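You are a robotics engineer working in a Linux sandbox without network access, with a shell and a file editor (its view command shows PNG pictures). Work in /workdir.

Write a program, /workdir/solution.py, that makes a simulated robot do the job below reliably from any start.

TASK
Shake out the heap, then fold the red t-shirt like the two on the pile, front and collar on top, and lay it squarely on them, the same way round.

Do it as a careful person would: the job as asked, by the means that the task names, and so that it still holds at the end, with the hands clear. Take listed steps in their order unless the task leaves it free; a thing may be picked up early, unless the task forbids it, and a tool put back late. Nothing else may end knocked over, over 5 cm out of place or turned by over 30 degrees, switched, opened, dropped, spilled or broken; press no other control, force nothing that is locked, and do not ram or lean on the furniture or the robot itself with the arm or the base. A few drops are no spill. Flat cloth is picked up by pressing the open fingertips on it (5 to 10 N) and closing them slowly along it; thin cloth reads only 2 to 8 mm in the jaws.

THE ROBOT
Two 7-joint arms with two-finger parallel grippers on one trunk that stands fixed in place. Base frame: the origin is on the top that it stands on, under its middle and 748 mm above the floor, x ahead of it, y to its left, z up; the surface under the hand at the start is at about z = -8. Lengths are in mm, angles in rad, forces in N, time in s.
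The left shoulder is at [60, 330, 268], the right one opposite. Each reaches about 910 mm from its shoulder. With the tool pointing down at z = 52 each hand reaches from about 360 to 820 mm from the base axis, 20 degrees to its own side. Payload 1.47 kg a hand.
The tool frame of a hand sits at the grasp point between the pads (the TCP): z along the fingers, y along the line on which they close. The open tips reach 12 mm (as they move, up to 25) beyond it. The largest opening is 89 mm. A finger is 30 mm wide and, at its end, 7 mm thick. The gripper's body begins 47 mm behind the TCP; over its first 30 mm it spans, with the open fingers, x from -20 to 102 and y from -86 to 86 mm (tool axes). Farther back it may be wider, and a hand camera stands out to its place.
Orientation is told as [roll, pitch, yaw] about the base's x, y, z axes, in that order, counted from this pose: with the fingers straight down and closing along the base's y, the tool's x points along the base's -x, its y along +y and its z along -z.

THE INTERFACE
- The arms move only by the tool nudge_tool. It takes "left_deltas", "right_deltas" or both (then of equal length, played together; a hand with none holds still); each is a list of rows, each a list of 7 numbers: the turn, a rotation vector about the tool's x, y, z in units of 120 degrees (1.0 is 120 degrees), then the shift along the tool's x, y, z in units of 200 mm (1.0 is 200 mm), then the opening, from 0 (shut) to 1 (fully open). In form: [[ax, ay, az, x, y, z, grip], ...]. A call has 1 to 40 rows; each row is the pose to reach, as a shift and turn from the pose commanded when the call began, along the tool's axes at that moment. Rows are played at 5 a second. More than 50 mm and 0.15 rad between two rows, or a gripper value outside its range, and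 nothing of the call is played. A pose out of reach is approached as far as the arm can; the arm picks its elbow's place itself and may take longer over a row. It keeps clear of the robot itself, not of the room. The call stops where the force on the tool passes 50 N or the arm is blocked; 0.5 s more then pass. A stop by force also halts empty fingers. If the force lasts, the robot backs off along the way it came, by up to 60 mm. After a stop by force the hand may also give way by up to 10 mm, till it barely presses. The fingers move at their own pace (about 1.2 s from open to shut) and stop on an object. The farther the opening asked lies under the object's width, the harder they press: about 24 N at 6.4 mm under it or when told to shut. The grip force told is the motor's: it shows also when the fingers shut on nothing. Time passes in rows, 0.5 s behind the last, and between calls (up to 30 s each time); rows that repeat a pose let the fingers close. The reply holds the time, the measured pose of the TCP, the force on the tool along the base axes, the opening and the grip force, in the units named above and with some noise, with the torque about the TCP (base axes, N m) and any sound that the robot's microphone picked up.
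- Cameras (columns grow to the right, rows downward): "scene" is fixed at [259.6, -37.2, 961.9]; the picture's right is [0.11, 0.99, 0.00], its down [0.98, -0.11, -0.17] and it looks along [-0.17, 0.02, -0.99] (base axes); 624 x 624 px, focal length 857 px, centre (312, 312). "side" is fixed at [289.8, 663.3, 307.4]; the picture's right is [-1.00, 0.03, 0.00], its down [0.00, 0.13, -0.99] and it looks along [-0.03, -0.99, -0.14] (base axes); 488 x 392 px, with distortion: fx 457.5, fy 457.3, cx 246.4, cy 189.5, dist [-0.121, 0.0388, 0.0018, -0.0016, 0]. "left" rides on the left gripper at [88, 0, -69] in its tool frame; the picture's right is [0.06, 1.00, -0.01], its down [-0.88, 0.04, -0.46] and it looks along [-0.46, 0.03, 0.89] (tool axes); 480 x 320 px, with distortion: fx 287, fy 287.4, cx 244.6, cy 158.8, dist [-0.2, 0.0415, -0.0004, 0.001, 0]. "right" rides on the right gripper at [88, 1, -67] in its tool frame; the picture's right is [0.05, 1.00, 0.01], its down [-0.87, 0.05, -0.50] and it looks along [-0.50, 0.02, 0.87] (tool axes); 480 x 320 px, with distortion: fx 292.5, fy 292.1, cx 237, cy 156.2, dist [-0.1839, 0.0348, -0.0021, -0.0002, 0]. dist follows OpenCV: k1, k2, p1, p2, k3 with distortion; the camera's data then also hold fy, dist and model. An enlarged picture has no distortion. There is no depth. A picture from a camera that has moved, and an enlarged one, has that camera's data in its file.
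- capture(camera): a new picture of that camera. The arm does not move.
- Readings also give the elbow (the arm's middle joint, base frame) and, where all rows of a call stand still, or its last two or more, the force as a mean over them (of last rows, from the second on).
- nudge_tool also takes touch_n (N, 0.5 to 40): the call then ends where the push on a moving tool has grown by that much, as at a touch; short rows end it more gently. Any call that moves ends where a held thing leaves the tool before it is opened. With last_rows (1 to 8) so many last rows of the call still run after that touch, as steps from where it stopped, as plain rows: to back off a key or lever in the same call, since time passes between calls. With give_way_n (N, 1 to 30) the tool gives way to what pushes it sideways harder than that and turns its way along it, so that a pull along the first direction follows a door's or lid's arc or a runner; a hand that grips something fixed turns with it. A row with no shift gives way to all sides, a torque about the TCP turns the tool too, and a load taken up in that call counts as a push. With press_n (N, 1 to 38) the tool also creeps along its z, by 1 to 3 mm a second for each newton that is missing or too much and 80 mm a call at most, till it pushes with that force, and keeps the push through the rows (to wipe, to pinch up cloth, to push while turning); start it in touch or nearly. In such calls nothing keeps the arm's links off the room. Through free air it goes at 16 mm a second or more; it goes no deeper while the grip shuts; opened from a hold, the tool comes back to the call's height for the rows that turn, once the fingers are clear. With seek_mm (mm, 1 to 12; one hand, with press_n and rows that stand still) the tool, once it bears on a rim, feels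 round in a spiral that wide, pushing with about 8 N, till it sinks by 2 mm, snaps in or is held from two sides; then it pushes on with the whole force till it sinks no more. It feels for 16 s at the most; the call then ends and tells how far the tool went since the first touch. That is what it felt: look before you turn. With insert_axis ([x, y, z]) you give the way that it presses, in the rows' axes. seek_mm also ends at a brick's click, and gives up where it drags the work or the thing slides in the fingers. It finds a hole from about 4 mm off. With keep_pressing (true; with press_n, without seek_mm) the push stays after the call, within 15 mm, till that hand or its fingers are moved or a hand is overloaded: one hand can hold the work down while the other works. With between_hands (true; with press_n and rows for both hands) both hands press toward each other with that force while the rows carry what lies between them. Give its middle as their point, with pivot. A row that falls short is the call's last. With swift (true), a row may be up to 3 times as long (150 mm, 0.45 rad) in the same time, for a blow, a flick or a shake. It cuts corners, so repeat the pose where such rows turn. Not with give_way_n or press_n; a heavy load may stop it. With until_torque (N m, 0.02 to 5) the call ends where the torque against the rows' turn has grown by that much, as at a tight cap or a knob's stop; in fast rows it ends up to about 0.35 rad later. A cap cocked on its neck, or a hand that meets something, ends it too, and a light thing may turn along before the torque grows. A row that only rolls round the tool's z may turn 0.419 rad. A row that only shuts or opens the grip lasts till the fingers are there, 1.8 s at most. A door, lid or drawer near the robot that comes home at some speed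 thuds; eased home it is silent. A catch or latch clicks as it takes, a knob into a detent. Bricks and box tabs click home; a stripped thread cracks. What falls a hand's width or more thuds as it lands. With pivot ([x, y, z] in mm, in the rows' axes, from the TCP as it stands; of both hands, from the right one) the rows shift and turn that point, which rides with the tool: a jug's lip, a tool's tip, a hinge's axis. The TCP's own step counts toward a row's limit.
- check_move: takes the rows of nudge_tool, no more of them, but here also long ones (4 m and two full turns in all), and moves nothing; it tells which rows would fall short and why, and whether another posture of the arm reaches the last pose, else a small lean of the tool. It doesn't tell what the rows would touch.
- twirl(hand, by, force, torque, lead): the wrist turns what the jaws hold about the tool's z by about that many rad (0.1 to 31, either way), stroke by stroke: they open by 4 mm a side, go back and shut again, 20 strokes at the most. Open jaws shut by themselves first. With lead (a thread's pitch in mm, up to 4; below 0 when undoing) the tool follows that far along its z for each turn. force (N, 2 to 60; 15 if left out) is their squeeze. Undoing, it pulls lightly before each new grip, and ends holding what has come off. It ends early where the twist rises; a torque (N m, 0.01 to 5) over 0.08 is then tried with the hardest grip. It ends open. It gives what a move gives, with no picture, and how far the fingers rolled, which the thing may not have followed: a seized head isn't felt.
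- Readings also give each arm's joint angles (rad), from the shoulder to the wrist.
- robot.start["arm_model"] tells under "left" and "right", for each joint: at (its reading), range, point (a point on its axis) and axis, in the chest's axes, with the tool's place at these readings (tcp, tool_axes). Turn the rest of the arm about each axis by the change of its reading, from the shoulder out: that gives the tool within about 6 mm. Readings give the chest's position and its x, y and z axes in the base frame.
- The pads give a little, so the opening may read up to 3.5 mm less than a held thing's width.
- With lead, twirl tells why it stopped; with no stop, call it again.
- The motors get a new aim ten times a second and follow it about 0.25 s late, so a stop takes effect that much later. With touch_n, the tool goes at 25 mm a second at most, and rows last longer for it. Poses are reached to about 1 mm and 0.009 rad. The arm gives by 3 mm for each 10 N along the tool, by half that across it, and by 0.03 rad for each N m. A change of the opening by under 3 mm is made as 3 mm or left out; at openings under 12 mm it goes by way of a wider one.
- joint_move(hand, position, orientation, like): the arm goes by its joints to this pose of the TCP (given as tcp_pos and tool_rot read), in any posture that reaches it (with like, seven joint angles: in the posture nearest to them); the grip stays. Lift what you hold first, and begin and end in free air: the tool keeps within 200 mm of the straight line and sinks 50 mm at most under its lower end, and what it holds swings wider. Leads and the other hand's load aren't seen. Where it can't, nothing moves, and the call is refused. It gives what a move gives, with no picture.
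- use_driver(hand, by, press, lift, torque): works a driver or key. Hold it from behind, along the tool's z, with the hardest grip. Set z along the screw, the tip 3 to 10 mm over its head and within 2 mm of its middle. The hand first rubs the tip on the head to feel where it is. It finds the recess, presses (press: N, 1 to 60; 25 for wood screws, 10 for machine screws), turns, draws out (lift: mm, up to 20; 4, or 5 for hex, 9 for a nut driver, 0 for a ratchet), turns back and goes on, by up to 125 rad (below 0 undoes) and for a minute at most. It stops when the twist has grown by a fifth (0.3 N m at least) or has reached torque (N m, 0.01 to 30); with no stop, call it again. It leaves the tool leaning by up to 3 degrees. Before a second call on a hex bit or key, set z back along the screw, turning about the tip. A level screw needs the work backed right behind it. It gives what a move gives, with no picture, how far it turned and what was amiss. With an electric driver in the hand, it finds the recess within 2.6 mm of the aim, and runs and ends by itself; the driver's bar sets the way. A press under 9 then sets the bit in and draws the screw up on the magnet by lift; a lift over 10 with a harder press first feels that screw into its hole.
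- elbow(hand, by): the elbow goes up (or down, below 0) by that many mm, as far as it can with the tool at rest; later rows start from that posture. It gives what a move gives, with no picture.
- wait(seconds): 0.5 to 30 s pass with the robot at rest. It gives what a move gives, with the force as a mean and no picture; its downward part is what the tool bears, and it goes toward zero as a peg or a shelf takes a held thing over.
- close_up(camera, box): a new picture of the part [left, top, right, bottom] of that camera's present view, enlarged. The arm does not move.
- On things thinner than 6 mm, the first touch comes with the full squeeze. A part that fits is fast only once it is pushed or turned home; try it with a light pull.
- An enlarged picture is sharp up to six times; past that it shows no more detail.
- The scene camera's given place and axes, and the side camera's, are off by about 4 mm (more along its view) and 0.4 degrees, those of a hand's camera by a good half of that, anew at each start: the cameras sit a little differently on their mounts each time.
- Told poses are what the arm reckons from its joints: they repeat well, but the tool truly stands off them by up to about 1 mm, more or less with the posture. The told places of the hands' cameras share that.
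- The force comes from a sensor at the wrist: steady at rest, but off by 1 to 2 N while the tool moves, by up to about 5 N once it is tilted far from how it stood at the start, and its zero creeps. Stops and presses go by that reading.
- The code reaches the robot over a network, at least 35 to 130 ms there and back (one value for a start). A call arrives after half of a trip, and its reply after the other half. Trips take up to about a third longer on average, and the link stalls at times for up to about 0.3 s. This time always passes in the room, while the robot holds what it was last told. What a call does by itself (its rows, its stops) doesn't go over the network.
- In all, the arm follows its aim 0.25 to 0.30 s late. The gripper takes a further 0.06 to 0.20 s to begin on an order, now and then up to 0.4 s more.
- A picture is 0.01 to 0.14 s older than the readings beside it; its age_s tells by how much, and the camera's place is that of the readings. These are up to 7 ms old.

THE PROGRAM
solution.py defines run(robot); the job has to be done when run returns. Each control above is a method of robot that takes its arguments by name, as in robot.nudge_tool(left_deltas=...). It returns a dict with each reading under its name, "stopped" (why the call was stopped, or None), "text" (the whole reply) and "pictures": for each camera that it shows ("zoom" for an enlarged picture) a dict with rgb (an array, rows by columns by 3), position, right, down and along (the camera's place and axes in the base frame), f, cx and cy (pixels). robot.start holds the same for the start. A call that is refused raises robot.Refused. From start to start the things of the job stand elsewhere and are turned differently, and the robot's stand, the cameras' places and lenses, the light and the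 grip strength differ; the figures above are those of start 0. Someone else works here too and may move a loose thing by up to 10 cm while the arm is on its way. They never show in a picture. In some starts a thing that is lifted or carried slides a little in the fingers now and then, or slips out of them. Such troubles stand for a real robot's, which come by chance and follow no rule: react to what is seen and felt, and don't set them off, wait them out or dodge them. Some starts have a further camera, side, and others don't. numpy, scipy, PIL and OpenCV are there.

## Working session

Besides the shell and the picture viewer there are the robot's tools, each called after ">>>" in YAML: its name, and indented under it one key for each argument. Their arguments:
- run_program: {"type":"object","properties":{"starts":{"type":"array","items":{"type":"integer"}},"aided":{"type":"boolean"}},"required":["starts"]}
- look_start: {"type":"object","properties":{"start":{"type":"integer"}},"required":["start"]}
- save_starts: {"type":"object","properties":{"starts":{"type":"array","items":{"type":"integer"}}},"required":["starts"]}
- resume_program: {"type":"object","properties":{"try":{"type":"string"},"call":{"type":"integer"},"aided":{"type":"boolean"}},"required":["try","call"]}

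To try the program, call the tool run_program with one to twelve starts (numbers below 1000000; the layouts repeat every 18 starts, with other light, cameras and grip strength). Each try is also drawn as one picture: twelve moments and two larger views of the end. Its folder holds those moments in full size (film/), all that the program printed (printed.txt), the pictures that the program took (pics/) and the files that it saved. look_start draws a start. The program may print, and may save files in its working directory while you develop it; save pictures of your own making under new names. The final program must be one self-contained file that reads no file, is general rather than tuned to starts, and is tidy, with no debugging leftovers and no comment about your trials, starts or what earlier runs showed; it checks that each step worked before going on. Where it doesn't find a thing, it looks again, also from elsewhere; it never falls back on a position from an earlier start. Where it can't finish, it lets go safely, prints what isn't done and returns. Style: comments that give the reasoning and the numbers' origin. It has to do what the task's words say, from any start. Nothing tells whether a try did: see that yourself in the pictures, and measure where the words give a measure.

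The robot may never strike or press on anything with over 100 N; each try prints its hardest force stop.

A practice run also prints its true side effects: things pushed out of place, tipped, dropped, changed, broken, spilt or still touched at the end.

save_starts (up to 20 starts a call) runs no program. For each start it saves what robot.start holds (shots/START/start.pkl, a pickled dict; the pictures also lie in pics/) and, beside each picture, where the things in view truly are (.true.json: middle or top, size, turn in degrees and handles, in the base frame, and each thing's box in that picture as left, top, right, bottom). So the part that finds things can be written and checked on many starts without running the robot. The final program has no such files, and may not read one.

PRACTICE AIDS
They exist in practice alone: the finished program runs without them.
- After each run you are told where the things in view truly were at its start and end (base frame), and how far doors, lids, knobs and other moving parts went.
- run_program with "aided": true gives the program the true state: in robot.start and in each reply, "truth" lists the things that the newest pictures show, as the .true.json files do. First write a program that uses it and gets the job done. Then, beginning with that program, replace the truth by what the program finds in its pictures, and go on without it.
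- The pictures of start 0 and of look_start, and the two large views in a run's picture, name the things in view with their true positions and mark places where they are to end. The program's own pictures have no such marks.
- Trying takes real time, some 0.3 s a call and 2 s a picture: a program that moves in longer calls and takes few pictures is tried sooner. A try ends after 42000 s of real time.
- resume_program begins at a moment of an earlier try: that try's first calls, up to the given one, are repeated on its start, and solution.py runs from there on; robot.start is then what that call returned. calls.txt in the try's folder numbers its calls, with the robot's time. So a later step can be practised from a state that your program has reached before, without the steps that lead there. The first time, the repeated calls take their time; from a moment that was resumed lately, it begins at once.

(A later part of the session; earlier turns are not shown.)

```bash
cd /workdir && sed -n 381,710p src/e_job.py; cat src/z_dev.py
```

```text
        """Look at the pile, which may have been moved, and if it is not there, round about."""
        def places():
            yield expected.outline.middle
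            yield from eyes.yellow_places([eyes.look(expected.outline.middle, 650)])

        eyes, top = self.eyes, self.room.pile_top
        self.room.set_pile(*next(filter(None, (eyes.pile(place, top) for place in places())), (expected, top)))

    def shift_pile(self, by):
        """Push the pile and look how far it went. If the red shirt hides it, that shirt shows it."""
        room = self.room
        before = self.see_stacked().outline.middle if self.stacked else None
        try:
            self.hands.push_pile(by)
        except Setback as setback:
            print(f"The push was broken off: {setback}.")
            self.hands.let_go()
        if self.stacked:
            self.place = before + by
            room.set_pile(room.pile.moved(self.see_stacked().outline.middle - before), room.pile_top)
        else:
            self.see_pile(room.pile.moved(by))

    def fetch_pile(self):
        """Plan the stacking. A pile that the hands cannot both work on is pushed out for it."""
        self.see_pile(self.room.pile)
        for _ in range(4):
            by, self.stacking = plan_fetching(self.room, self.place)
            if not by.any():
                return
            tag('fetch')  #D
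            self.home = self.home or self.room.pile
            self.shift_pile(by)
        raise Impossible("the pile could not be brought within reach")

    def return_pile(self):
        """Push a pile that was fetched back to its place."""
        for pushes_left in reversed(range(4 * bool(self.home))):
            tag('finback')  #D
            by = self.home.outline.middle - self.room.pile.outline.middle
            say('from home', by)  #D
            if norm(by) < 25:
                return
            if not pushes_left:
                raise Impossible("the pile is not back in its place")
            self.shift_pile(by)

    def see(self, thickness=4, height=650):
        outline = self.eyes.shirt(self.place, self.room.level + thickness, height)
        self.place = outline.middle
        return outline

    def see_stacked(self):
        return folded_body(self.see(self.room.pile_top + 10 - self.room.level, 500), self.room.pile.up)

    def persist(self, step, *arguments):
        """A step whose pinch missed is begun anew."""
        for _ in range(4):
            try:
                return step(*arguments)
            except Missed as miss:
                print(f"Trying again: {miss}.")
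                self.hands.let_go()
        raise Setback("the cloth could not be pinched")

    def shake_out(self, outline, body, ends):
        """Lift the shirt by two tips, draw it taut, shake it and lay it out. Gives where they end."""
        def opening(grips):
            return plan_opening([g.held for g in grips], grips[0].out + grips[1].out, 1.3 * self.width,
                                self.width, self.length, room, functools.partial(lay_tracks, grips))

        room, hands = self.room, self.hands
        pairs = tip_pairs(find_tips(outline, room), body, ends, self.width, self.chance)[:8]
        if not pairs:
            raise Impossible("the shirt has no two tips that can be taken")
        # A tip of a heap may be curled up and needs a long bite; a short one takes fewer layers.
        ways = [(AWKWARD * rank + handicap, grips) for rank, pair in enumerate(pairs)
                for handicap, grips in tip_grips(pair, 42 if ends is None else 32)]
        grips = cheapest(ways, lambda grips: best_cost([[grip.press(room.level)] for grip in grips], room),
                         lambda grips: opening(grips)[0], usual=30, seconds=25)[1]
        tracks = opening(grips)[1]
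        say('tips', [g.held for g in grips])  #D
        plan = hands.pinch(outline, grips, tracks)
        order = sorted(HANDS, key=lambda hand: norm(plan[hand][0, :2] - grips[0].middle))
        hands.follow(plan, 1, TAUT, 45)
        hands.stretch(plan, max(1.6 * self.width, norm(grips[0].held - grips[1].held) + 40))
        hands.shake()
        # The span tells how far the shirt hangs, so the rest is planned anew.
        now = dict(self.arms.pose)
        held, jaws = np.array([now[h][:2] for h in HANDS]), [now[h][3] + PI / 2 for h in HANDS]
        pointing = plan["left"][-1, :2] - plan["left"][SINKING, :2]
        tracks = plan_opening(held, pointing, norm(held[0] - held[1]), self.width, self.length, room,
                              functools.partial(laying, held, jaws), now)[1]
        plan = next(plan_tracks(tracks, room, now))[1]
        self.lay(plan, 1)
        return np.array([plan[hand][LETTING_GO, :2] for hand in order])

    def lay(self, plan, first):
        self.hands.travel(plan, first, SINKING, 5.45)       # a hanging shirt swings once in 1.1 s
        self.place = np.mean([poses[[SINKING, LETTING_GO], :2] for poses in plan.values()], (0, 1))
        self.hands.follow(plan, SINKING, LETTING_GO + 1, [27, 30, 40, 40, 14])
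        self.hands.release(plan)

    def lay_by_hem(self, body, flip, spoilt):
        """Gives what the folding should cost at the best place."""
        grips = hem_grips(body)
        cost, tracks = plan_spreading(grips, flip, self.width, self.length, self.stacking, self.room, spoilt)
        self.up = unit(tracks[0][SINKING].pose[:2] - tracks[0][LETTING_GO].pose[:2])
        plan = self.hands.pinch(body.outline, grips, tracks)
        self.hands.follow(plan, 1, 3, 45)
        self.hands.travel(plan, 3, TAUT + 1, 5.45)
        self.hands.shake()
        self.lay(plan, TAUT + 1)
        return cost

    def face_up(self, body, z, least=NECKLINE_SHOWS):
        picture = self.eyes.enlarge([body.at(body.length - 35)], z, 95)
        say('neckline', neckline(picture, z, body))  #D
        return neckline(picture, z, body) > least

    def best_pull(self, body, bearable):
        """How far the shirt has to be pulled for the folding's cost to be bearable, or None."""
        size = body.width, body.length
        cost, (_, _, pull) = cheapest(with_pulls(0, (body.hem, body.up), *size, self.room),
                                      *folding_costs(*size, self.stacking, self.room, body=body))
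        say('folding cost', cost, pull)  #D
        return pull if cost < bearable else None

    def spread(self):
        """Get the shirt to lie flat and face down, at a place where it can be folded: a hold by
        the sleeves straightens its hem, and one by the hem then opens its top. Gives its Body and
        the pull that it needs."""
        ends, by_hem, patience, best, spoilt = None, 0, 2, None, []
        for attempt in range(24):
            tag('spread')  #D
            if attempt > PAR['loops']: break  #D
            try:
                outline = self.see()
                body = find_body(outline, 0.82 * self.width, 1.2 * self.width)
                # Rolled edges and wrinkles make it smaller; but its size is only reckoned from the pile's.
                least = 0.96 - 0.003 * attempt
                hem_straight = body is not None and body.width > least * self.width and body.roughness < 12
                flat = hem_straight and body.length > least * self.length and lies_flat(body)
                face_up = flat and self.face_up(body, self.room.level + 4)
                say('body', body and (body.hem, body.up, body.width, body.length, body.roughness, collar_middle(body), body.top(np.linspace(-.6, .6, 13) * body.width)), flat, face_up)  #D
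                pull = self.best_pull(body, best + 70 * max(by_hem, 1)) if best and flat and not face_up else None
                if pull is not None:
                    return body, pull
                if flat and by_hem < 5:
                    patience = 2
                if best and by_hem and not flat:
                    spoilt.append(self.up)
                if hem_straight and patience > 0:
                    ends, best = None, self.lay_by_hem(body, face_up, spoilt)
                    by_hem, patience = by_hem + 1, patience - 1
                else:
                    ends, by_hem, patience = self.shake_out(outline, body, ends), 0, 2
            except Setback as setback:
                print(f"Trying again: {setback}.")
                self.hands.let_go()
                if not isinstance(setback, Missed):     # the same step would fail the same way
                    by_hem, patience = 5, 0
        raise Impossible("the shirt would not lie flat")

    def turn_over(self, outline, ways):
        plan = self.hands.pinch(outline, *easiest(ways, self.room)[1])
        self.hands.follow(plan, 1, LETTING_GO + 1, 32)
        self.hands.release(plan)

    def expect(self, width, length, thickness=4, height=650):
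        """Look at the shirt, which should by now be an oblong of about that size."""
        outline = self.see(thickness, height)
        sides_in = width < 1.1 * self.room.pile.width       # then the width is final
        body = folded_body(outline, self.up, 0.8 if sides_in else 0.5)
        say('expect', width, length, 'got', body.hem, body.up, body.width, body.length, body.roughness, overhang(body))  #D
        if abs(body.width - width) > (24 if sides_in else 30) or abs(body.length - length) > 35 or body.roughness > 16:
            raise Setback("a fold did not lie as it should")
        return body

    def fold_first_side(self, side, pull):
        tag('side')  #D
        body = self.expect(self.width, self.length)
        self.turn_over(body.outline, side_folds(body, side, first_crease(body, side, self.room), self.room, pull))
        self.place = self.place + (pull - 30) * side * body.across

    def fold_second_side(self, side):
        body = self.expect((self.width + strip_widths(self.room)[1]) / 2, self.length)
        self.turn_over(body.outline, side_folds(body, side, second_crease(body, side, self.room), self.room))

    def fold_hem(self):
        tag('strip')  #D
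        body = self.expect(strip_widths(self.room)[1], self.length, 7)
        for _ in range(2):
            if self.hands.tuck_in(body):
                body = self.expect(strip_widths(self.room)[1], self.length, 7)
        self.turn_over(body.outline, hem_folds(body, self.room))
        self.place = body.at(0.75 * body.length)

    def fold(self, body, pull):
        self.up = body.up
        self.persist(self.fold_first_side, near_side(body.up), pull)
        self.persist(self.fold_second_side, -near_side(body.up))
        self.persist(self.fold_hem)

    def ready_packet(self):
        """Look at the packet and, if it cannot be carried from where it lies, slide it to a better
        place. Gives its outline and the Grips and tracks of the carry."""
        room = self.room
        for slides_left in reversed(range(3)):
            tag('packet')  #D
            packet = self.expect(strip_widths(room)[1], room.pile.length, 12, 500)
            cost, grips, tracks = carry(packet, self.stacking)
            say('carry', cost)  #D
            if cost < EXTRA_STEP or not slides_left:
                break
            least, (by, turn) = plan_sliding(packet, self.stacking)
            say('packet slide', least, by, turn)  #D
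            if least > cost:
                break
            self.hands.slide(packet, by, turn)
            self.place, self.up = self.place + by, heading(angle_of(packet.up) + turn)
        return packet.outline, grips, tracks

    def stack(self):
        room, hands = self.room, self.hands
        tag('pile')  #D
        self.fetch_pile()
        plan = hands.pinch(*self.ready_packet())
        hands.follow(plan, 1, 3, 40)
        hands.travel(plan, 3, SINKING, 3.9)       # the packet swings once in 0.8 s
        tag('hang')  #D
        for hand in HANDS:
            moved = drift(self.eyes.capture(hand), room.pile_top - 8, room.pile.outline, room.pile.outline.middle, 170, yellowness)
            say('pile drift', moved)  #D
            if norm(moved) > 15:
                raise Missed("the pile has been moved")
        plan = self.aim_collar(plan)
        hands.follow(plan, HALF_DOWN + 1, LETTING_GO + 1, [30, 14])
        self.place, self.stacked = room.pile.outline.middle, True
        hands.release(plan)

    def aim_collar(self, plan):
        """Lay the packet's collar half down and look. One pinch often takes more cloth than the
        other, so that it lands askew: it is then lifted and laid again. Gives the amended plan."""
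        pile, hands = self.room.pile, self.hands
        plan = {hand: poses[SINKING - 1:] for hand, poses in plan.items()}
        hands.follow(plan, 1, HALF_DOWN + 1, [20, 30, 36])
        for _ in range(2):
            tag('half')  #D
            aside = self.eyes.collar_error()
            say('collar error', round(aside))  #D
            if abs(aside) < 8:
                break
            fold = np.mean([poses[LETTING_GO, :2] for poses in plan.values()], 0)
            amended = ({hand: turned(poses, fold, -part * aside / (0.7 * pile.length)) for hand, poses in plan.items()}
                       for part in (1, 0.7, 0.4))
            better = next((paths for paths in amended if self.arms.clear_poses(paths) == len(paths["left"]) and self.arms.can(paths)), None)
            if better is None:
                break
            hands.follow({hand: [*plan[hand][2::-1], better[hand][0]] for hand in HANDS}, 0, None, [36, 30, 20, 5])
            plan = better
            hands.follow(plan, 1, HALF_DOWN + 1, [20, 30, 36])
        else:  #D
            say('collar error', round(self.eyes.collar_error()))  #D
        return plan

    def neaten(self):
        self.hands.pat(self.room.pile)
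        tag('fintuck')  #D
        for _ in range(3):
            if not self.hands.tuck_in(self.see_stacked(), stacked=True):
                break

    def inspect(self):
        """What is amiss with the shirt on the pile, if anything."""
        tag('final')  #D
        pile, body = self.room.pile, self.see_stacked()
        ways = np.array([pile.up, -pile.up, pile.across, -pile.across]).T
        edges = (body.outline.edge @ ways).max(0) - (pile.outline.edge @ ways).max(0)
        # It was seen to lie face down before it was turned over, so a faint neckline will do.
        face_up = self.face_up(body, self.room.pile_top + 10, 0.8 * NECKLINE_SHOWS)
        print('edges', edges.round(), 'size', round(body.width), round(body.length), 'turn', np.degrees(wrap(angle_of(body.up) - angle_of(pile.up))).round(), 'over', round(overhang(body)), 'rough', round(body.roughness, 1), face_up)  #D
        if abs(edges).max() > 25:
            return "the shirt's edges are not on the pile's"
        if overhang(body) > 15:
            return "a part of the shirt sticks out"
        return None if face_up else "the shirt's collar does not show"

    def unstack(self):
        room, hands = self.room, self.hands
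        tag('unstack')  #D
        packet = self.see_stacked()
        plan = hands.pinch(packet.outline, *plan_unstacking(packet, room))
        hands.follow(plan, 1, 3, 40)
        self.lay(plan, 3)
        self.stacked = False

    def work(self):
        for tries_left in reversed(range(PAR['tries'])):
            try:
                if self.stacking is None:
                    self.get_bearings()
                if self.stacked:
                    self.persist(self.unstack)
                self.fold(*self.spread())
                self.persist(self.stack)
                self.neaten()
            except Setback as setback:
                print(f"Setback: {setback}.")
                self.hands.let_go()
            fault = self.inspect() if self.stacked else "the shirt is not on the pile"
            fault = fault or (PAR['redo'] and tries_left and 'forced')  #D
            if not fault:
                print("The red shirt lies folded on the pile.")
                return
            if not tries_left:
                raise Impossible(fault)
            print(f"Starting over: {fault}.")


def run(robot):
    job = Job(robot)
    for part in (job.work, job.return_pile):
        try:
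            part()
        except (Impossible, Setback, robot.Refused) as reason:
            job.hands.let_go()
            print(f"The job is not done: {reason}.")


_run = run
def run(robot):
    global say, tag
    import traceback
    r = Logged(robot); say = r.say
    def tag(t): r.tag = t
    rng = np.random.default_rng(int(abs(sum(robot.start['left_tcp_pos'])) * 10))
    pick = {k: v[rng.integers(len(v))] for k, v in VAR.items()}
    PAR.update(pick); say('VAR', pick)
    try: _run(r)
    except Exception:
        s = traceback.format_exc(); say(s); print(s[-300:])
    say('END', time.time() - r.t0)
```

```bash
cd /workdir && cat src/b_see.py
```

```text
# ---------------------------------------------------------------- pictures

def project(picture, points):
    """Pixel places (of pixel corners, as cx and cy are) of points in the base frame."""
    rays = points - picture["position"]
    depth = np.maximum(rays @ picture["along"], 1e-3)
    x, y = rays @ picture["right"] / depth, rays @ picture["down"] / depth
    if "dist" in picture:
        k1, k2, p1, p2, k3 = picture["dist"]
        r2 = np.minimum(x * x + y * y, 2.5)      # the lens formula holds only inside the picture
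        gain = 1 + r2 * (k1 + r2 * (k2 + r2 * k3))
        x, y = np.clip(x, -9, 9), np.clip(y, -9, 9)
        x, y = (x * gain + 2 * p1 * x * y + p2 * (r2 + 2 * x * x),
                y * gain + 2 * p2 * x * y + p1 * (r2 + 2 * y * y))
    return np.stack([picture["cx"] + picture["f"] * x, picture["cy"] + picture.get("fy", picture["f"]) * y], -1)


class Grid:
    """Cells of a level plane: rows run along `axis`, columns to the left of it."""

    def __init__(self, middle, half, cell=1.0, axis=(1.0, 0.0)):
        self.cell = cell
        self.axes = np.array([axis, left_of(axis)], float)
        half = np.broadcast_to(half, 2).astype(float)
        self.origin = np.asarray(middle, float) - half @ self.axes
        self.shape = tuple(int(n) + 1 for n in 2 * half / cell)

    def place(self, cells):
        return self.origin + (np.asarray(cells) * self.cell) @ self.axes

    def places(self):
        return self.place(np.stack(np.indices(self.shape), -1))

    def read(self, field, places, outside=0.0):
        cells = (places - self.origin) @ self.axes.T / self.cell
        return ndimage.map_coordinates(field, np.moveaxis(cells, -1, 0), float, order=1, cval=outside)

    def view(self, picture, z):
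        """The picture laid on the plane at height z, and which cells it covers."""
        pixels = project(picture, np.dstack([self.places(), np.full(self.shape, z)])).astype(np.float32) - 0.5
        rgb = cv2.remap(picture["rgb"].astype(np.float32), pixels, None, cv2.INTER_LINEAR, borderMode=cv2.BORDER_REPLICATE)
        size = np.array(picture["rgb"].shape[1::-1])
        return rgb, ((pixels > 1) & (pixels < size - 2)).all(-1)


def disc(radius):
    size = 2 * int(round(radius)) + 1
    return cv2.getStructuringElement(cv2.MORPH_ELLIPSE, (size, size))


def grow(mask, radius):
    return cv2.dilate(mask.astype(np.uint8), disc(radius)) > 0


def shrink(mask, radius):
    return cv2.erode(mask.astype(np.uint8), disc(radius)) > 0


def blur(field, sigma):
    return cv2.GaussianBlur(field.astype(np.float32), (0, 0), sigma)


def largest_part(mask, within=True):
    labels = ndimage.label(mask)[0]
    return mask & (labels == np.bincount(labels[mask & within], minlength=1).argmax())


def hues(rgb):
    """Each colour's share of the sum: the same in light and shade. The 6 grey levels keep
    near-black pixels neutral."""
    return (rgb + 6) / (rgb + 6).sum(-1, keepdims=True)


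def redness(rgb):
    """Whatever the colour cast, wood and yellow cloth have their green about halfway between
    red and blue or above, and red cloth far below."""
    return hues(rgb) @ [1, -2, 1]


def yellowness(rgb):
    """Wood may have nearly the yellow cloth's hue, but is darker and paler."""
    return np.minimum(rgb[..., 0], 1.25 * rgb[..., 1]) - 1.25 * rgb[..., 2]


def red_cloth(rgb, seen, cell):
    """The largest patch of red cloth, or None."""
    rgb = blur(rgb, 1.0 / cell)
    hue, red = hues(rgb), redness(rgb) * seen
    # The cloth is 0.2 or more above grey and above the wood, which fills much of any picture.
    least = 0.11 + max(0, np.percentile(np.append(red[seen], 0), 30))
    core = largest_part(shrink(red > max(least, 0.65 * blur(red, 15 / cell).max()), 12 / cell))
    around = grow(core, 70 / cell) & ~grow(core, 30 / cell) & seen
    if core.sum() * cell ** 2 < 1500 or not around.any():
        return None
    cloth, ground = np.median(hue[core], 0), np.median(hue[around], 0)
    mask = ((hue - ground) @ (cloth - ground) > 0.5 * dot(cloth - ground, cloth - ground)) & seen
    # Leads and plugs are 12 mm thick at most: cut off what is that thin, but keep the corners.
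    body = ndimage.binary_propagation(core, mask=grow(shrink(mask, 8 / cell), 8 / cell) | core)
    return ndimage.binary_fill_holes(largest_part(mask & grow(body, 6 / cell)))


class Outline:
    """A patch of cloth as seen from above."""

    def __init__(self, grid, mask):
        self.grid, self.mask = grid, mask
        contour = max(cv2.findContours(mask.astype(np.uint8), cv2.RETR_EXTERNAL, cv2.CHAIN_APPROX_NONE)[0], key=len)
        self.edge = grid.place(contour[:, 0, ::-1])
        self.middle = grid.place(ndimage.center_of_mass(mask))
        self.area = mask.sum() * grid.cell ** 2

    def covers(self, places):
        return self.grid.read(self.mask.view(np.uint8), places) > 0.5

    def reach(self, starts, direction):
        """How far from each start, along the direction, the last of the cloth lies."""
        steps = np.arange(-100.0, 600.0)
        inside = self.covers(np.asarray(starts)[..., None, :] + steps[:, None] * direction)
        return np.where(inside, steps, steps[0]).max(-1) + 0.5


def fit_line(s, values):
    """Value at s = 0, slope and typical miss of a line through the points, outliers ignored."""
    i, j = np.triu_indices(len(s), max(1, len(s) // 3))
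    slope = np.median((values[j] - values[i]) / (s[j] - s[i]))
    level = np.median(values - slope * s)
    return level, slope, np.mean(abs(values - level - slope * s))


class Body:
    """A shirt, open or folded, whose lower end lies flat. `hem` is the middle of that end, `up`
    points to the collar and `across` to the left of that; corners[+1] and [-1] are the end's
    corners. The sides are taken to be straight for `straight` times the width."""

    def __init__(self, outline, hem, up, width, straight=0.5):
        self.outline = outline
        for _ in range(2):
            across = left_of(up)
            along = np.linspace(0.1, straight, 20) * width
            sides = {s: fit_line(along, outline.reach(hem + along[:, None] * up, s * across)) for s in (1, -1)}
            over = np.linspace(-0.43, 0.43, 30) * width
            end = fit_line(over, outline.reach(hem + over[:, None] * across, -up))
            self.corners = {s: hem + s * sides[s][0] * across - (end[0] + s * sides[s][0] * end[1]) * up for s in (1, -1)}
            hem = (self.corners[1] + self.corners[-1]) / 2
            width = sum(level + slope * along.mean() for level, slope, _ in sides.values())
            up = unit(up + (sides[1][1] - sides[-1][1]) / 2 * across)
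        self.hem, self.up, self.across, self.width = hem, up, left_of(up), width
        self.roughness = end[2] + sides[1][2] + sides[-1][2] + 20 * (abs(end[1]) + abs(sides[1][1] + sides[-1][1]))
        self.length = self.top(np.linspace(-0.25, 0.25, 41) * width).max()

    def at(self, along, over=0.0):
        return self.hem + np.multiply.outer(along, self.up) + np.multiply.outer(over, self.across)

    def top(self, over):
        return self.outline.reach(self.at(0.0, over), self.up)

    def moved(self, by, turn=0.0):
        """The same, shifted and turned about its middle."""
        grid, middle, axes = copy.copy(self.outline.grid), self.outline.middle, heading(turn + np.array([0, PI / 2]))
        grid.origin, hem = (np.array([grid.origin, self.hem]) - middle) @ axes + middle + by
        grid.axes = grid.axes @ axes
        return Body(Outline(grid, self.outline.mask), hem, self.up @ axes, self.width)


def find_body(outline, least_width, most_width):
    """Find the hem as the end of the outline that best fills a rectangle, or give None."""
    places = outline.grid.place(np.argwhere(outline.mask[::4, ::4]) * 4)
    share = (4 * outline.grid.cell) ** 2
    found = []
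    for angle in np.radians(np.arange(0, 360, 2)):
        up = heading(angle)
        along, over = places @ up, places @ left_of(up)
        depth = 0.6 * least_width       # well short of the sleeves
        end = along < along.min() + depth
        width = np.ptp(over[end]) + 4
        if least_width < width < most_width:
            hem = along.min() * up + (over[end].min() + over[end].max()) / 2 * left_of(up)
            found.append((end.sum() * share / (width * depth), hem, up, width))
    if not found:
        return None
    fill, *guess = max(found, key=lambda item: item[0])
    if fill < 0.8:
        return None
    body = Body(outline, *guess)
    return body if body.roughness < 16 and body.width > least_width else None


def folded_body(outline, up, straight=0.8):
    """The Body of a shirt whose collar points roughly along `up` and whose sides are straight
    for that share of its length."""
    width = sum(outline.reach(outline.middle - 20 * up, s * left_of(up)) for s in (1, -1))
    back, ahead = (outline.reach(outline.middle, s * up) for s in (-1, 1))
    return Body(outline, outline.middle - back * up, up, width, straight * (back + ahead) / width)


def lies_flat(body):
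    """An open t-shirt is 4/3 as long as wide. Its shoulders are level with each other and slope
    up to the collar's two peaks; a tuck spoils one of these."""
    peaks = np.array([body.top(s * np.linspace(0.06, 0.24, 19) * body.width).max() for s in (1, -1)])
    slopes = np.array([body.top(s * np.array([0.3, 0.4]) * body.width) for s in (1, -1)])
    return bool(body.roughness < 10 and peaks.min() > 1.28 * body.width and np.ptp(peaks) < 14
                and abs(slopes[0] - slopes[1]).max() < 25 and 12 < peaks.mean() - slopes[:, 1].mean() < 60
                and abs(collar_middle(body)) < 28)


def collar_middle(body):
    """How far to the left of the body's axis the collar's two peaks are centred. They stand
    80 to 100 mm apart."""
    overs = np.arange(-110.0, 111.0)
    top = np.maximum(body.top(overs), body.length - 45)
    peaked = ndimage.gaussian_filter1d(top, 3) - ndimage.gaussian_filter1d(top, 14, mode="nearest")
    middles, halves = np.arange(-45.0, 46.0), np.arange(34.0, 64.0)
    return middles[sum(np.interp(middles[:, None] + s * halves, overs, peaked) for s in (1, -1)).max(1).argmax()]


def protrusion(body):
    """The place along a folded shirt, and the side, at which something sticks out the most; and
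    how far from the axis its tip and the side's own line are there."""
    along, found = np.arange(10.0, body.length - 10, 2), []
    for side in (1, -1):
        tips = body.outline.reach(body.at(along), side * body.across)
        level, slope, _ = fit_line(along, tips)
        k = (tips - slope * along).argmax()
        found.append((along[k], side, tips[k], level + slope * along[k]))
    return max(found, key=lambda item: item[2] - item[3])


def overhang(body):
    """How far anything sticks out beyond a folded shirt's sides and lower end."""
    _, _, tip, edge = protrusion(body)
    return max(tip - edge, ((body.hem - body.outline.edge) @ body.up).max())


NECKLINE_SHOWS = 0.44       # grain and creases score up to 0.4, a neckline 0.5 or more


def neckline(picture, z, body):
    """How plainly the front's deep neckline shows, from 0 to 1. It is a thin dark line, half an
    oval between the collar's peaks; the back has none."""
    grid = Grid(body.at(body.length), 130, axis=body.up)
    cloth = shrink(body.outline.covers(grid.places()), 3)
    light = np.log(grid.view(picture, z)[0].sum(-1) + 20) * cloth
    wide, narrow = (blur(light, sigma) / (blur(cloth, sigma) + 1e-6) * cloth for sigma in (3, 1.3))
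    # A deep crease darkens only a part of the arc, so darkness counts only up to thrice the grain.
    darkness = np.tanh((wide - narrow) / (3 * np.median(np.append(abs(wide - narrow)[cloth], 1))))
    arc = heading(np.linspace(PI - 1.1, PI + 1.1, 48))
    shapes = np.array(list(itertools.product(range(-31, 16, 2), range(-45, 46, 3), (44, 52, 60), (46, 54, 62))))
    return grid.read(darkness, grid.place(130 + shapes[:, None, :2] + shapes[:, None, 2:] * arc)).mean(1).max()


def yellow_lead(grid, rgb, seen):
    """By how much a shirt-sized patch at each cell is yellower than a ring round it."""
    yellow = blur(np.maximum(yellowness(rgb), 0) * seen, 10 / grid.cell)
    every = int(20 / grid.cell)
    around = ndimage.percentile_filter(yellow[::every, ::every], 85, footprint=disc(11) > np.pad(disc(8), 3))
    return blur(cv2.erode(yellow, disc(40 / grid.cell)), 30 / grid.cell) - cv2.resize(around, yellow.shape[::-1])


def find_pile(picture, z, near):
    """The folded yellow shirt about that place as a Body, or None."""
    for _ in range(2):      # the second round starts from the true middle
        grid = Grid(near, 230, 2.0)
        marks = np.array([cv2.GC_FGD, cv2.GC_PR_FGD, cv2.GC_PR_BGD, cv2.GC_BGD], np.uint8)[
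            np.digitize(norm(grid.places() - near), [45, 85, 195])]
        cv2.grabCut(grid.view(picture, z)[0].astype(np.uint8), marks, None, None, None, 4, cv2.GC_INIT_WITH_MASK)
        mask = ndimage.binary_fill_holes(marks % 2 == 1)
        outline = Outline(grid, mask & grow(largest_part(shrink(mask, 10)), 16))
        near = outline.middle
    _, size, angle = cv2.minAreaRect(outline.edge.astype(np.float32))
    if min(size) < 130 or max(size) > 300 or outline.area < 0.83 * size[0] * size[1]:
        return None
    bodies = [folded_body(outline, heading(np.radians(angle) + k * PI / 2)) for k in range(4)]
    pile = max(bodies, key=lambda body: neckline(picture, z, body) - 0.02 * body.roughness)
    return pile if pile.roughness < 11 and neckline(picture, z, pile) > NECKLINE_SHOWS else None


def matching_height(first, second, middle, heights):
    """The height at which two pictures of the cloth round `middle` agree best."""
    grid, scores = Grid(middle, 65), []
    for z in heights:
        a, b = (blur(grey, 1) - blur(grey, 8) for grey in (grid.view(p, z)[0].sum(-1) for p in (first, second)))
        scores.append(np.corrcoef(a.ravel(), b.ravel())[0, 1])
    return heights[np.argmax(scores)]


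def drift(picture, z, outline, middle, half, tint):
    """How far the part of an outline round `middle` has been moved, as a hand's camera sees it
    from close by. It is zero unless another place fits its edge far better."""
    cell, span = 3.0, 37        # things get moved by 100 mm at most
    rgb, seen = Grid(middle, half + span * cell, cell).view(picture, z)
    seen &= ~grow(rgb.max(-1) < 0.5 * np.percentile(rgb.max(-1), 80), 2)      # the black fingers
    if tint is not redness:
        seen &= ~grow(redness(rgb) > 0.18, 2)                                 # the shirt in them
    cloth = outline.covers(Grid(middle, half, cell).places())
    contrast, shown = 0.0, True
    for sign, band in ((1, shrink(cloth, 2) & ~shrink(cloth, 8)), (-1, grow(cloth, 8) & ~grow(cloth, 2))):
        total, count = (cv2.matchTemplate(field.astype(np.float32), band.astype(np.float32), cv2.TM_CCORR)
                        for field in (tint(rgb) * seen, seen))
        contrast, shown = contrast + sign * total / (count + 1), shown & (count > 0.3 * band.sum())
    best = np.unravel_index((contrast * shown).argmax(), shown.shape)
    moved = shown[span, span] and contrast[span, span] < 0.5 * contrast[best]
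    return (np.array(best) - span) * cell * moved


# ---------------------------------------------------------------- the bench

def bare_wood(grid, rgb, seen):
    """Which cells are bare bench. Its grain runs roughly along the grid's rows."""
    colour = np.log(blur(rgb, 0.7) + 8)
    ahead = seen & (norm((grid.places() - (330, 0)) / (180, 400)) < 1)
    tint = blur(colour, 1.5) - np.median(colour[ahead], 0)
    shade = np.maximum(-tint.mean(-1), 0)       # dark corners of a picture are also greyer
    wooden = seen & (np.ptp(tint, axis=-1) < 0.27 + 0.2 * shade) & (shade < 0.8) & (tint.mean(-1) < 0.35)
    # The floor may have the wood's colour, but there is a step at the bench's end.
    wooden &= norm(ndimage.gaussian_filter1d(colour, 1.0, axis=1, order=1)) < 0.12
    # Leads are too thin to show their colour, but they interrupt the grain.
    odd = norm(colour - ndimage.median_filter(colour, (1, 13, 1)))
    noise = np.median(odd[ahead])
    thin = ndimage.binary_propagation(odd > 0.1 + 3 * noise, np.ones((3, 3)), odd > 0.04 + 2.5 * noise)
    labels, _ = ndimage.label(thin | ~wooden, np.ones((3, 3)))
    return largest_part(shrink((labels == 0) | (np.bincount(labels.ravel())[labels] < 10), 1), ahead)


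def far_edge(grid, views):
    """The bench's far edge as (normal, distance), from pairs of colours and bare cells: the
    first straight line across at which the wood ends or its colour steps."""
    def lines(ahead):
        strip = Grid(580 * ahead, (280, 260), 4.0, ahead).places()
        colours = [[grid.read(np.log(rgb[..., k] + 8), strip) for k in range(3)] for rgb, _ in views]
        return strip[:, 0] @ ahead, np.array(colours), np.array([[grid.read(1.0 * bare, strip)] for _, bare in views])

    ahead = max(heading(np.radians(np.arange(-20, 20.1, 0.5))),
                key=lambda way: (np.diff(lines(way)[1].mean(-1)[..., 48:118]) ** 2).sum())
    depths, colours, bare = lines(ahead)
    colour = ((colours * bare).sum(-1) / (bare.sum(-1) + 1e-6)).mean(0).T
    share = bare.mean(-1).min((0, 1))
    for row in np.flatnonzero(depths > 480):
        usual = np.median(colour[row - 25:row - 3], 0)
        grain, change = abs((colour[row - 40:row - 3] - usual).mean(1)).max(), colour[row] - usual
        if share[row] < 0.5 * share[row - 5] or np.ptp(change) > 0.1 or abs(change.mean()) > 0.08 + grain:
            break
    return ahead, depths[row]


def floor_shows(pictures, ahead, depth):
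    """Whether two pictures agree on the floor's pattern, 748 mm down, beyond the bench's edge."""
    grid, shown, patterns = Grid((1000, 0), (400, 700), 5.0), True, []
    for picture in pictures:
        (rgb, seen), eye = grid.view(picture, -748), picture["position"]
        shown &= seen & ((eye[:2] + (grid.places() - eye[:2]) * eye[2] / (eye[2] + 748)) @ ahead > depth + 10)
        grey = blur(rgb.sum(-1), 1.5)
        patterns.append(np.sign(grey - ndimage.gaussian_filter1d(grey, 6)))
    agreement = (patterns[0] * patterns[1])[shrink(shown, 5)]
    return len(agreement) > 4000 and agreement.mean() > 0.18        # chance gives up to 0.1


def off_feet(places):
    """The distance from the mast's round foot and the arms' square base plates."""
    return np.minimum(norm(places) - 60, abs(abs(places) - (60, 330)).max(-1) - 72)


class Room:
    """What the arms and the shirt have to keep clear of. Unless the floor shows there, a wall is
    taken to stand at the bench's far edge; there may also be one right behind the robot's feet."""

    def __init__(self):
        self.grid = Grid((390, 0), (520, 900), 4.0)
        self.level = 0.0                                # the robot stands on the bench
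        self.ahead, self.depth = heading(0.0), 560.0    # no farther than the hands are at first
        self.walled = True
        self.free = self.margins = np.zeros(self.grid.shape)
        self.loose = np.full(self.grid.shape, 99.0)     # each cell's distance from things that lie about
        self.standing = []                              # (height, each cell's distance from things that high)
        self.pile, self.pile_top = None, 0.0

    def on_bench(self, places):
        return places @ self.ahead < self.depth

    def survey(self, pictures):
        grid, places = self.grid, self.grid.places()
        shown = [grid.view(picture, self.level) for picture in pictures]
        views = [(rgb, bare_wood(grid, rgb, seen)) for rgb, seen in shown]
        self.ahead, self.depth = far_edge(grid, views[:2])
        self.walled = not floor_shows(pictures[:2], self.ahead, self.depth)
        bare = self.free = np.any([bare for _, bare in views], 0)
        for rgb, seen in shown:
            shirt = red_cloth(rgb, seen & self.on_bench(places) & ndimage.binary_fill_holes(grow(bare, 20)), grid.cell)
            if shirt is not None:
                self.free = self.free | grow(shirt, 24 / grid.cell)     # with its shadow

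    def set_pile(self, pile, top):
        """The pile is kept apart from the map of the bench, since it may be moved."""
        places, cell = self.grid.places(), self.grid.cell
        self.pile, self.pile_top = pile, top
        self.free = self.free | (self.off_pile(places) < 40)      # with its shadow and what it hides
        # Round the robot the pictures show its own arms, and beyond the pile the floor. Elsewhere,
        # for want of depth, a thing is taken to be about three times as high as it is wide.
        things = (~self.free & self.on_bench(places) & (abs(places) > (300, 420)).any(-1)
                  & (norm(places - pile.outline.middle) > 330))
        self.standing = [(height, cell * ndimage.distance_transform_edt(~(things & grow(shrink(things, width / 2 / cell), width / cell))))
                         for width, height in ((44, 130), (90, 280))]
        loose = ~self.free & self.on_bench(places + 20 * self.ahead) & (off_feet(places) > 16) & (self.off_pile(places) > 100)
        self.loose = cell * ndimage.distance_transform_edt(~loose)
        # A gap narrower than 130 mm, such as that inside a lead's loop, is of no use.
        free = self.free & grow(shrink(self.free, 65 / cell), 85 / cell) & (off_feet(places) > 0) & self.on_bench(places)
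        margins = cell * (ndimage.distance_transform_edt(free) - ndimage.distance_transform_edt(~free))
        self.margins = np.minimum(margins, self.standing[0][1] - 45)      # a hand is wider than its tips

    def with_pile(self, pile):
        room = copy.copy(self)
        room.pile = pile
        return room

    def off_back(self, points):
        """The distance from the nearest place where a wall can stand behind the robot."""
        return points[..., :2] @ self.ahead + 150

    def off_things(self, places):
        return self.grid.read(self.loose, places, 99)

    def off_pile(self, places):
        pile = self.pile
        if pile is None:
            return np.full(np.shape(places)[:-1], np.inf)
        off = places - pile.at(pile.length / 2)
        beyond = abs(np.stack([off @ pile.up, off @ pile.across], -1)) - (pile.length / 2 + 5, pile.width / 2 + 8)
        return norm(np.maximum(beyond, 0)) + np.minimum(beyond.max(-1), 0)

    def margin(self, places):
        """How far each place lies inside the free part of the bench."""
        return np.minimum(self.grid.read(self.margins, places, -99), self.off_pile(places))

    def cost(self, balls, spare=0.0):
        bottoms = balls[..., 2] - BALL_RADII
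        cost = (self.walled * limit((balls[..., :2] @ self.ahead + BALL_RADII).max(-1) + spare + 5 - self.depth, 30)
                + limit((BALL_RADII - self.off_back(balls)).max(-1), 30))
        for height, apart in self.standing:
            gaps = np.maximum(self.grid.read(apart, balls[..., :2], 99) - BALL_RADII, bottoms - height)
            cost += limit(spare + 12 - gaps.min(-1), 30)
        # Fingers that work on the bench should not land on a thing, nor catch the pile's edge.
        tcp, camera = balls[..., 0, :], balls[..., 3, :]
        low = tcp[..., 2] < self.level + 38
        cost += low * np.minimum(excess(36 - self.off_things(tcp[..., :2]), 1.5), 150)
        cost += low * limit(15 - self.off_pile(tcp[..., :2]), 20)
        return cost + limit(np.where(self.off_pile(camera[..., :2]) < 20, self.pile_top + 12, self.level) - bottoms[..., 3], 15)
```

```bash
cd /workdir && cat lg.sh devlog.py; ./lg.sh 031_start604 'tips|plan|goal|spreading|body|Trying|check|opening|short|room' 260 | head -70
```

```text
#!/bin/bash
# lg.sh run pattern : condensed log
grep -E "${2:-^(room|opening|span|spreading|plan|body|neck|folding|expect|REFUSED)|stopped|short}" /workdir/runs/$1/log.txt | sed -E 's/np.float64//g; s/array//g; s/([0-9]\.[0-9]{2})[0-9]+/\1/g; s/([0-9]{2})\.[0-9]*/\1/g; s/[()]//g; s/ +/ /g; s/, /,/g' | cut -c1-${3:-230}
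import time, pickle, sys
KEYS = [[317.5, 43.1, 369.3], [318.6, 35.2, 369.7], [530.5, 82.3, 351.5], [318.6, 32.6, 369.6], [388.0, 49.8, 293.1], [378.1, 100.6, 350.2], [383.2, 79.9, 311.7], [387.5, 56.4, 282.2], [383.7, 73.4, 337.6], [446.0, 124.6, 270.8], [317.5, 43.7, 369.5], [376.6, 109.9, 342.5]]
def variant(robot): return int(np.argmin(np.linalg.norm(np.array(KEYS) - robot.start['left_tcp_pos'], axis=1)))
class Logged:
    def __init__(s, robot):
        s.r = robot; s.start = robot.start; s.Refused = robot.Refused; s.t0 = time.time(); s.f = open('log.txt', 'w'); s.pics = []; s.tag = ''
        s.truth = {t['name']: t for t in robot.start.get('truth', [])}
        np.set_printoptions(precision=2, suppress=True, linewidth=200)
    def say(s, *a): print(*a, file=s.f, flush=True)
    def __getattr__(s, name):
        def call(**kw):
            f = sys._getframe(1); who = []
            while f and f.f_code.co_name != 'run': who.append(f.f_code.co_name); f = f.f_back
            who = '<'.join(w for w in who if w not in ('play', 'move', '<genexpr>', '<lambda>'))[:40]
            try: l = getattr(s.r, name)(**kw)
            except s.Refused as e:
                s.say('REFUSED', name, who, e); raise
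            s.truth.update({t['name']: t for t in l.get('truth', [])})
            if name == 'check_move': s.say('   check', who, l['text'][:260])
            elif l.get('pictures'):
                p = dict(next(iter(l['pictures'].values()))); p['tag'] = s.tag + '_' + kw['camera'] + ('Z' if name == 'close_up' else ''); p['truth'] = dict(s.truth); p['who'] = who
                t = s.truth.get('red t-shirt', {})
                s.say('   pic', len(s.pics), p['tag'], who, {k: t[k] for k in ('own_corners', 'neck', 'lies_open', 'top_z') if k in t})
                s.pics.append(p); pickle.dump(s.pics, open('pics.pkl', 'wb'))
            else:
                hs = [h for h in HANDS if h + '_deltas' in kw or kw.get('hand') == h]
                s.say(f"[{time.time()-s.t0:.0f}s t={l['t']:.1f}] {who}", (l['stopped'] or '')[:100], *[f"| {h[0]} {np.round(l[h+'_tcp_pos']).astype(int)} F{l[h+'_force']} w{l[h+'_gripper_width']} el{np.round(l[h+'_elbow']).astype(int)} j7 {l[h+'_joint angles'][6]:.1f}" for h in hs], *[x[:200] for x in l['text'].split('\n') if 'short' in x])
            return l
        return call
room -4.27 563 pile [150 162 ] 3.32 177 217 27
body None False False
opening 37 [ 503,-180 ],[-1.,0.] 173
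opening 37 [ 503,-180 ],[-1.,0.] 173
tips [[ 116 ,-123],[ 245 ,-238]]
plan 37 {'left': [[103,-110,-4.27,0.81,-0.1,-0.11,42],[213,27,1.73,-0.04,0.15,-0.01,0.0]],'right': [[250,-256,-4.27,3.42,0.29,0.08,42],[213,-387,1.73,2.57,0.4,0.63,0.0]]}
 check can<approach<pinch<shake_out<spread<work every row is in reach
opening 32 [ 510,-113],[-0.98,-0.17] 391
body [433,-89],[-0.97,-0.24],318,271,5.72,-45,[286,273,272,272,267,268,270,268,268,267,268,261,282] False False
goal 615 [295,64],[ 0.34,-0.94],80
spreading False 465 [380 ,37],[-0.,-1.]
plan 33 {'left': [[383,44,-4.27,1.82,-0.07,0.29,32],[232,12,1.73,3.14,-0.45,0.0,0.0]],'right': [[460,-229,-4.27,4.96,-0.04,0.15,36],[527,18,1.73,6.28,-0.3,0.0,0.0]]}
 check can<approach<pinch<lay_by_hem<spread<wor left hand would fall short: row 8 row 8: the arm would meet the other arm; short by 62 mm and 0.14 rad; another posture of the arm reaches the last pose
plan 39 {'left': [[383,44,-4.27,1.82,-0.04,0.15,32],[232,12,1.73,3.14,-0.3,-0.25,0.0]],'right': [[460,-229,-4.27,1.82,-0.04,0.15,36],[527,18,1.73,3.14,-0.9,0.25,0.0]]}
 check can<approach<pinch<lay_by_hem<spread<wor left hand would fall short: row 12 row 12: the arm would meet the other arm; short by 176 mm and 0.38 rad; another posture of the arm reaches the last pose
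plan None {'left': [[383,44,-4.27,1.82,-0.07,0.29,32],[232,12,1.73,3.14,-0.45,0.0,0.0]],'right': [[460,-229,-4.27,4.96,-0.04,0.15,36],[527,18,1.73,6.28,-0.3,0.0,0.0]]}
[1626s t=207] follow<travel<lay<lay_by_hem<spread<work | l [ 224 -358 470] F[0.2,-1.2,-1.9] w3.2 el[137 225 536] j7 1.9 | r [ 520 -366 472] F[0.6,0.1,0.0] w3.6 el[ 55 -340 566] j7 -2.8 left hand out of reach,approached as far as the arm can: row 9 row 9: the a
[1663s t=209] follow<travel<lay<lay_by_hem<spread<work | l [ 224 -362 470] F[0.0,-0.9,-2.0] w3.2 el[110 220 540] j7 1.9 | r [ 521 -388 469] F[0.2,0.1,0.4] w3.6 el[ 51 -342 565] j7 -2.8 left hand out of reach,approached as far as the arm can: row 1 row 1: the a
[1691s t=211] follow<travel<lay<lay_by_hem<spread<work | l [ 224 -366 469] F[0.7,-0.9,-2.0] w3.2 el[112 218 539] j7 1.9 | r [ 521 -408 467] F[0.2,0.3,0.0] w3.6 el[ 46 -345 565] j7 -2.8 left hand out of reach,approached as far as the arm can: row 1 row 1: the a
[1710s t=212] let_go<spread<work | l [ 223 -376 468] F[-0.8,-1.5,-1.8] w3.2 el[115 209 534] j7 1.9 | r [ 521 -388 470] F[0.1,0.2,0.0] w3.6 el[ 53 -350 565] j7 -2.8 left hand out of reach,approached as far as the arm can: row 1 row 1: the arm would meet the oth
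body None False False
opening 51 [ 481,-125],[-0.98,-0.17] 303
opening 51 [ 481,-125],[-0.98,-0.17] 303
tips [[ 452,-222 ],[271,21]]
plan 24 {'left': [[258,23,-4.27,1.46,-0.0,-0.0,32],[159,29,1.73,1.0,0.29,-0.01,0.0]],'right': [[465,-221,-4.27,1.66,-0.0,0.0,32],[231,-380,1.73,1.2,0.51,0.61,0.0]]}
 check can<approach<pinch<shake_out<spread<work every row is in reach
opening 51 [359,-55 ],[-0.64,-0.77] 481
body None False False
opening 60 [ 503,-180 ],[-1.,0.] 245
opening 60 [ 503,-180 ],[-1.,0.] 245
tips [[ 391,-160],[ 373,-405 ]]
plan 34 {'left': [[403,-156,-4.27,1.86,-0.0,0.0,32],[213,27,1.73,1.93,0.0,0.0,0.0]],'right': [[376,-417,-4.27,3.41,0.29,0.08,32],[213,-387,1.73,3.48,0.4,0.67,0.0]]}
 check can<approach<pinch<shake_out<spread<work every row is in reach
opening 38 [436 ,13],[-0.77,-0.64] 311
body None False False
opening 1087 [ 481,-125],[-0.98,-0.17] 413
opening 1082 [ 481,-125],[-0.98,-0.17] 417
opening 1085 [ 481,-125],[-0.98,-0.17] 416
opening 954 [ 503,-180 ],[-1.,0.] 409
opening 955 [ 503,-180 ],[-1.,0.] 405
opening 1085 [ 481,-125],[-0.98,-0.17] 408
opening 954 [ 503,-180 ],[-1.,0.] 409
tips [[452,-11],[ 56,-115]]
body None False False
opening 1046 [ 503,-180 ],[-1.,0.] 403
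opening 1046 [ 503,-180 ],[-1.,0.] 402
opening 1625 [ 481,-125],[-0.98,-0.17] 411
opening 1625 [ 481,-125],[-0.98,-0.17] 409
opening 553 [382,-40],[-0.64,-0.77] 408
opening 1620 [ 481,-125],[-0.98,-0.17] 416
opening 553 [382,-40],[-0.64,-0.77] 408
tips [[442,16],[ 54,-110]]
body None False False
opening 1832 [ 481,-125],[-0.98,-0.17] 408
opening 1832 [ 481,-125],[-0.98,-0.17] 406
opening 1831 [ 503,-180 ],[-1.,0.] 417
opening 1674 [ 503,-180 ],[-1.,0.] 416
opening 878 [ 503,-180 ],[-1.,0.] 410
opening 885 [ 503,-180 ],[-1.,0.] 400
opening 878 [ 503,-180 ],[-1.,0.] 410
tips [[449,-6.39],[ 53,-112]]
body None False False
opening 2329 [ 481,-125],[-0.98,-0.17] 409
opening 2329 [ 481,-125],[-0.98,-0.17] 407
opening 2329 [ 503,-180 ],[-1.,0.] 417
opening 732 [ 503,-180 ],[-1.,0.] 411
opening 739 [ 481,-125],[-0.98,-0.17] 402
opening 2331 [ 481,-125],[-0.98,-0.17] 411
opening 732 [ 503,-180 ],[-1.,0.] 411
tips [[449,-6.11],[ 51,-112]]
```

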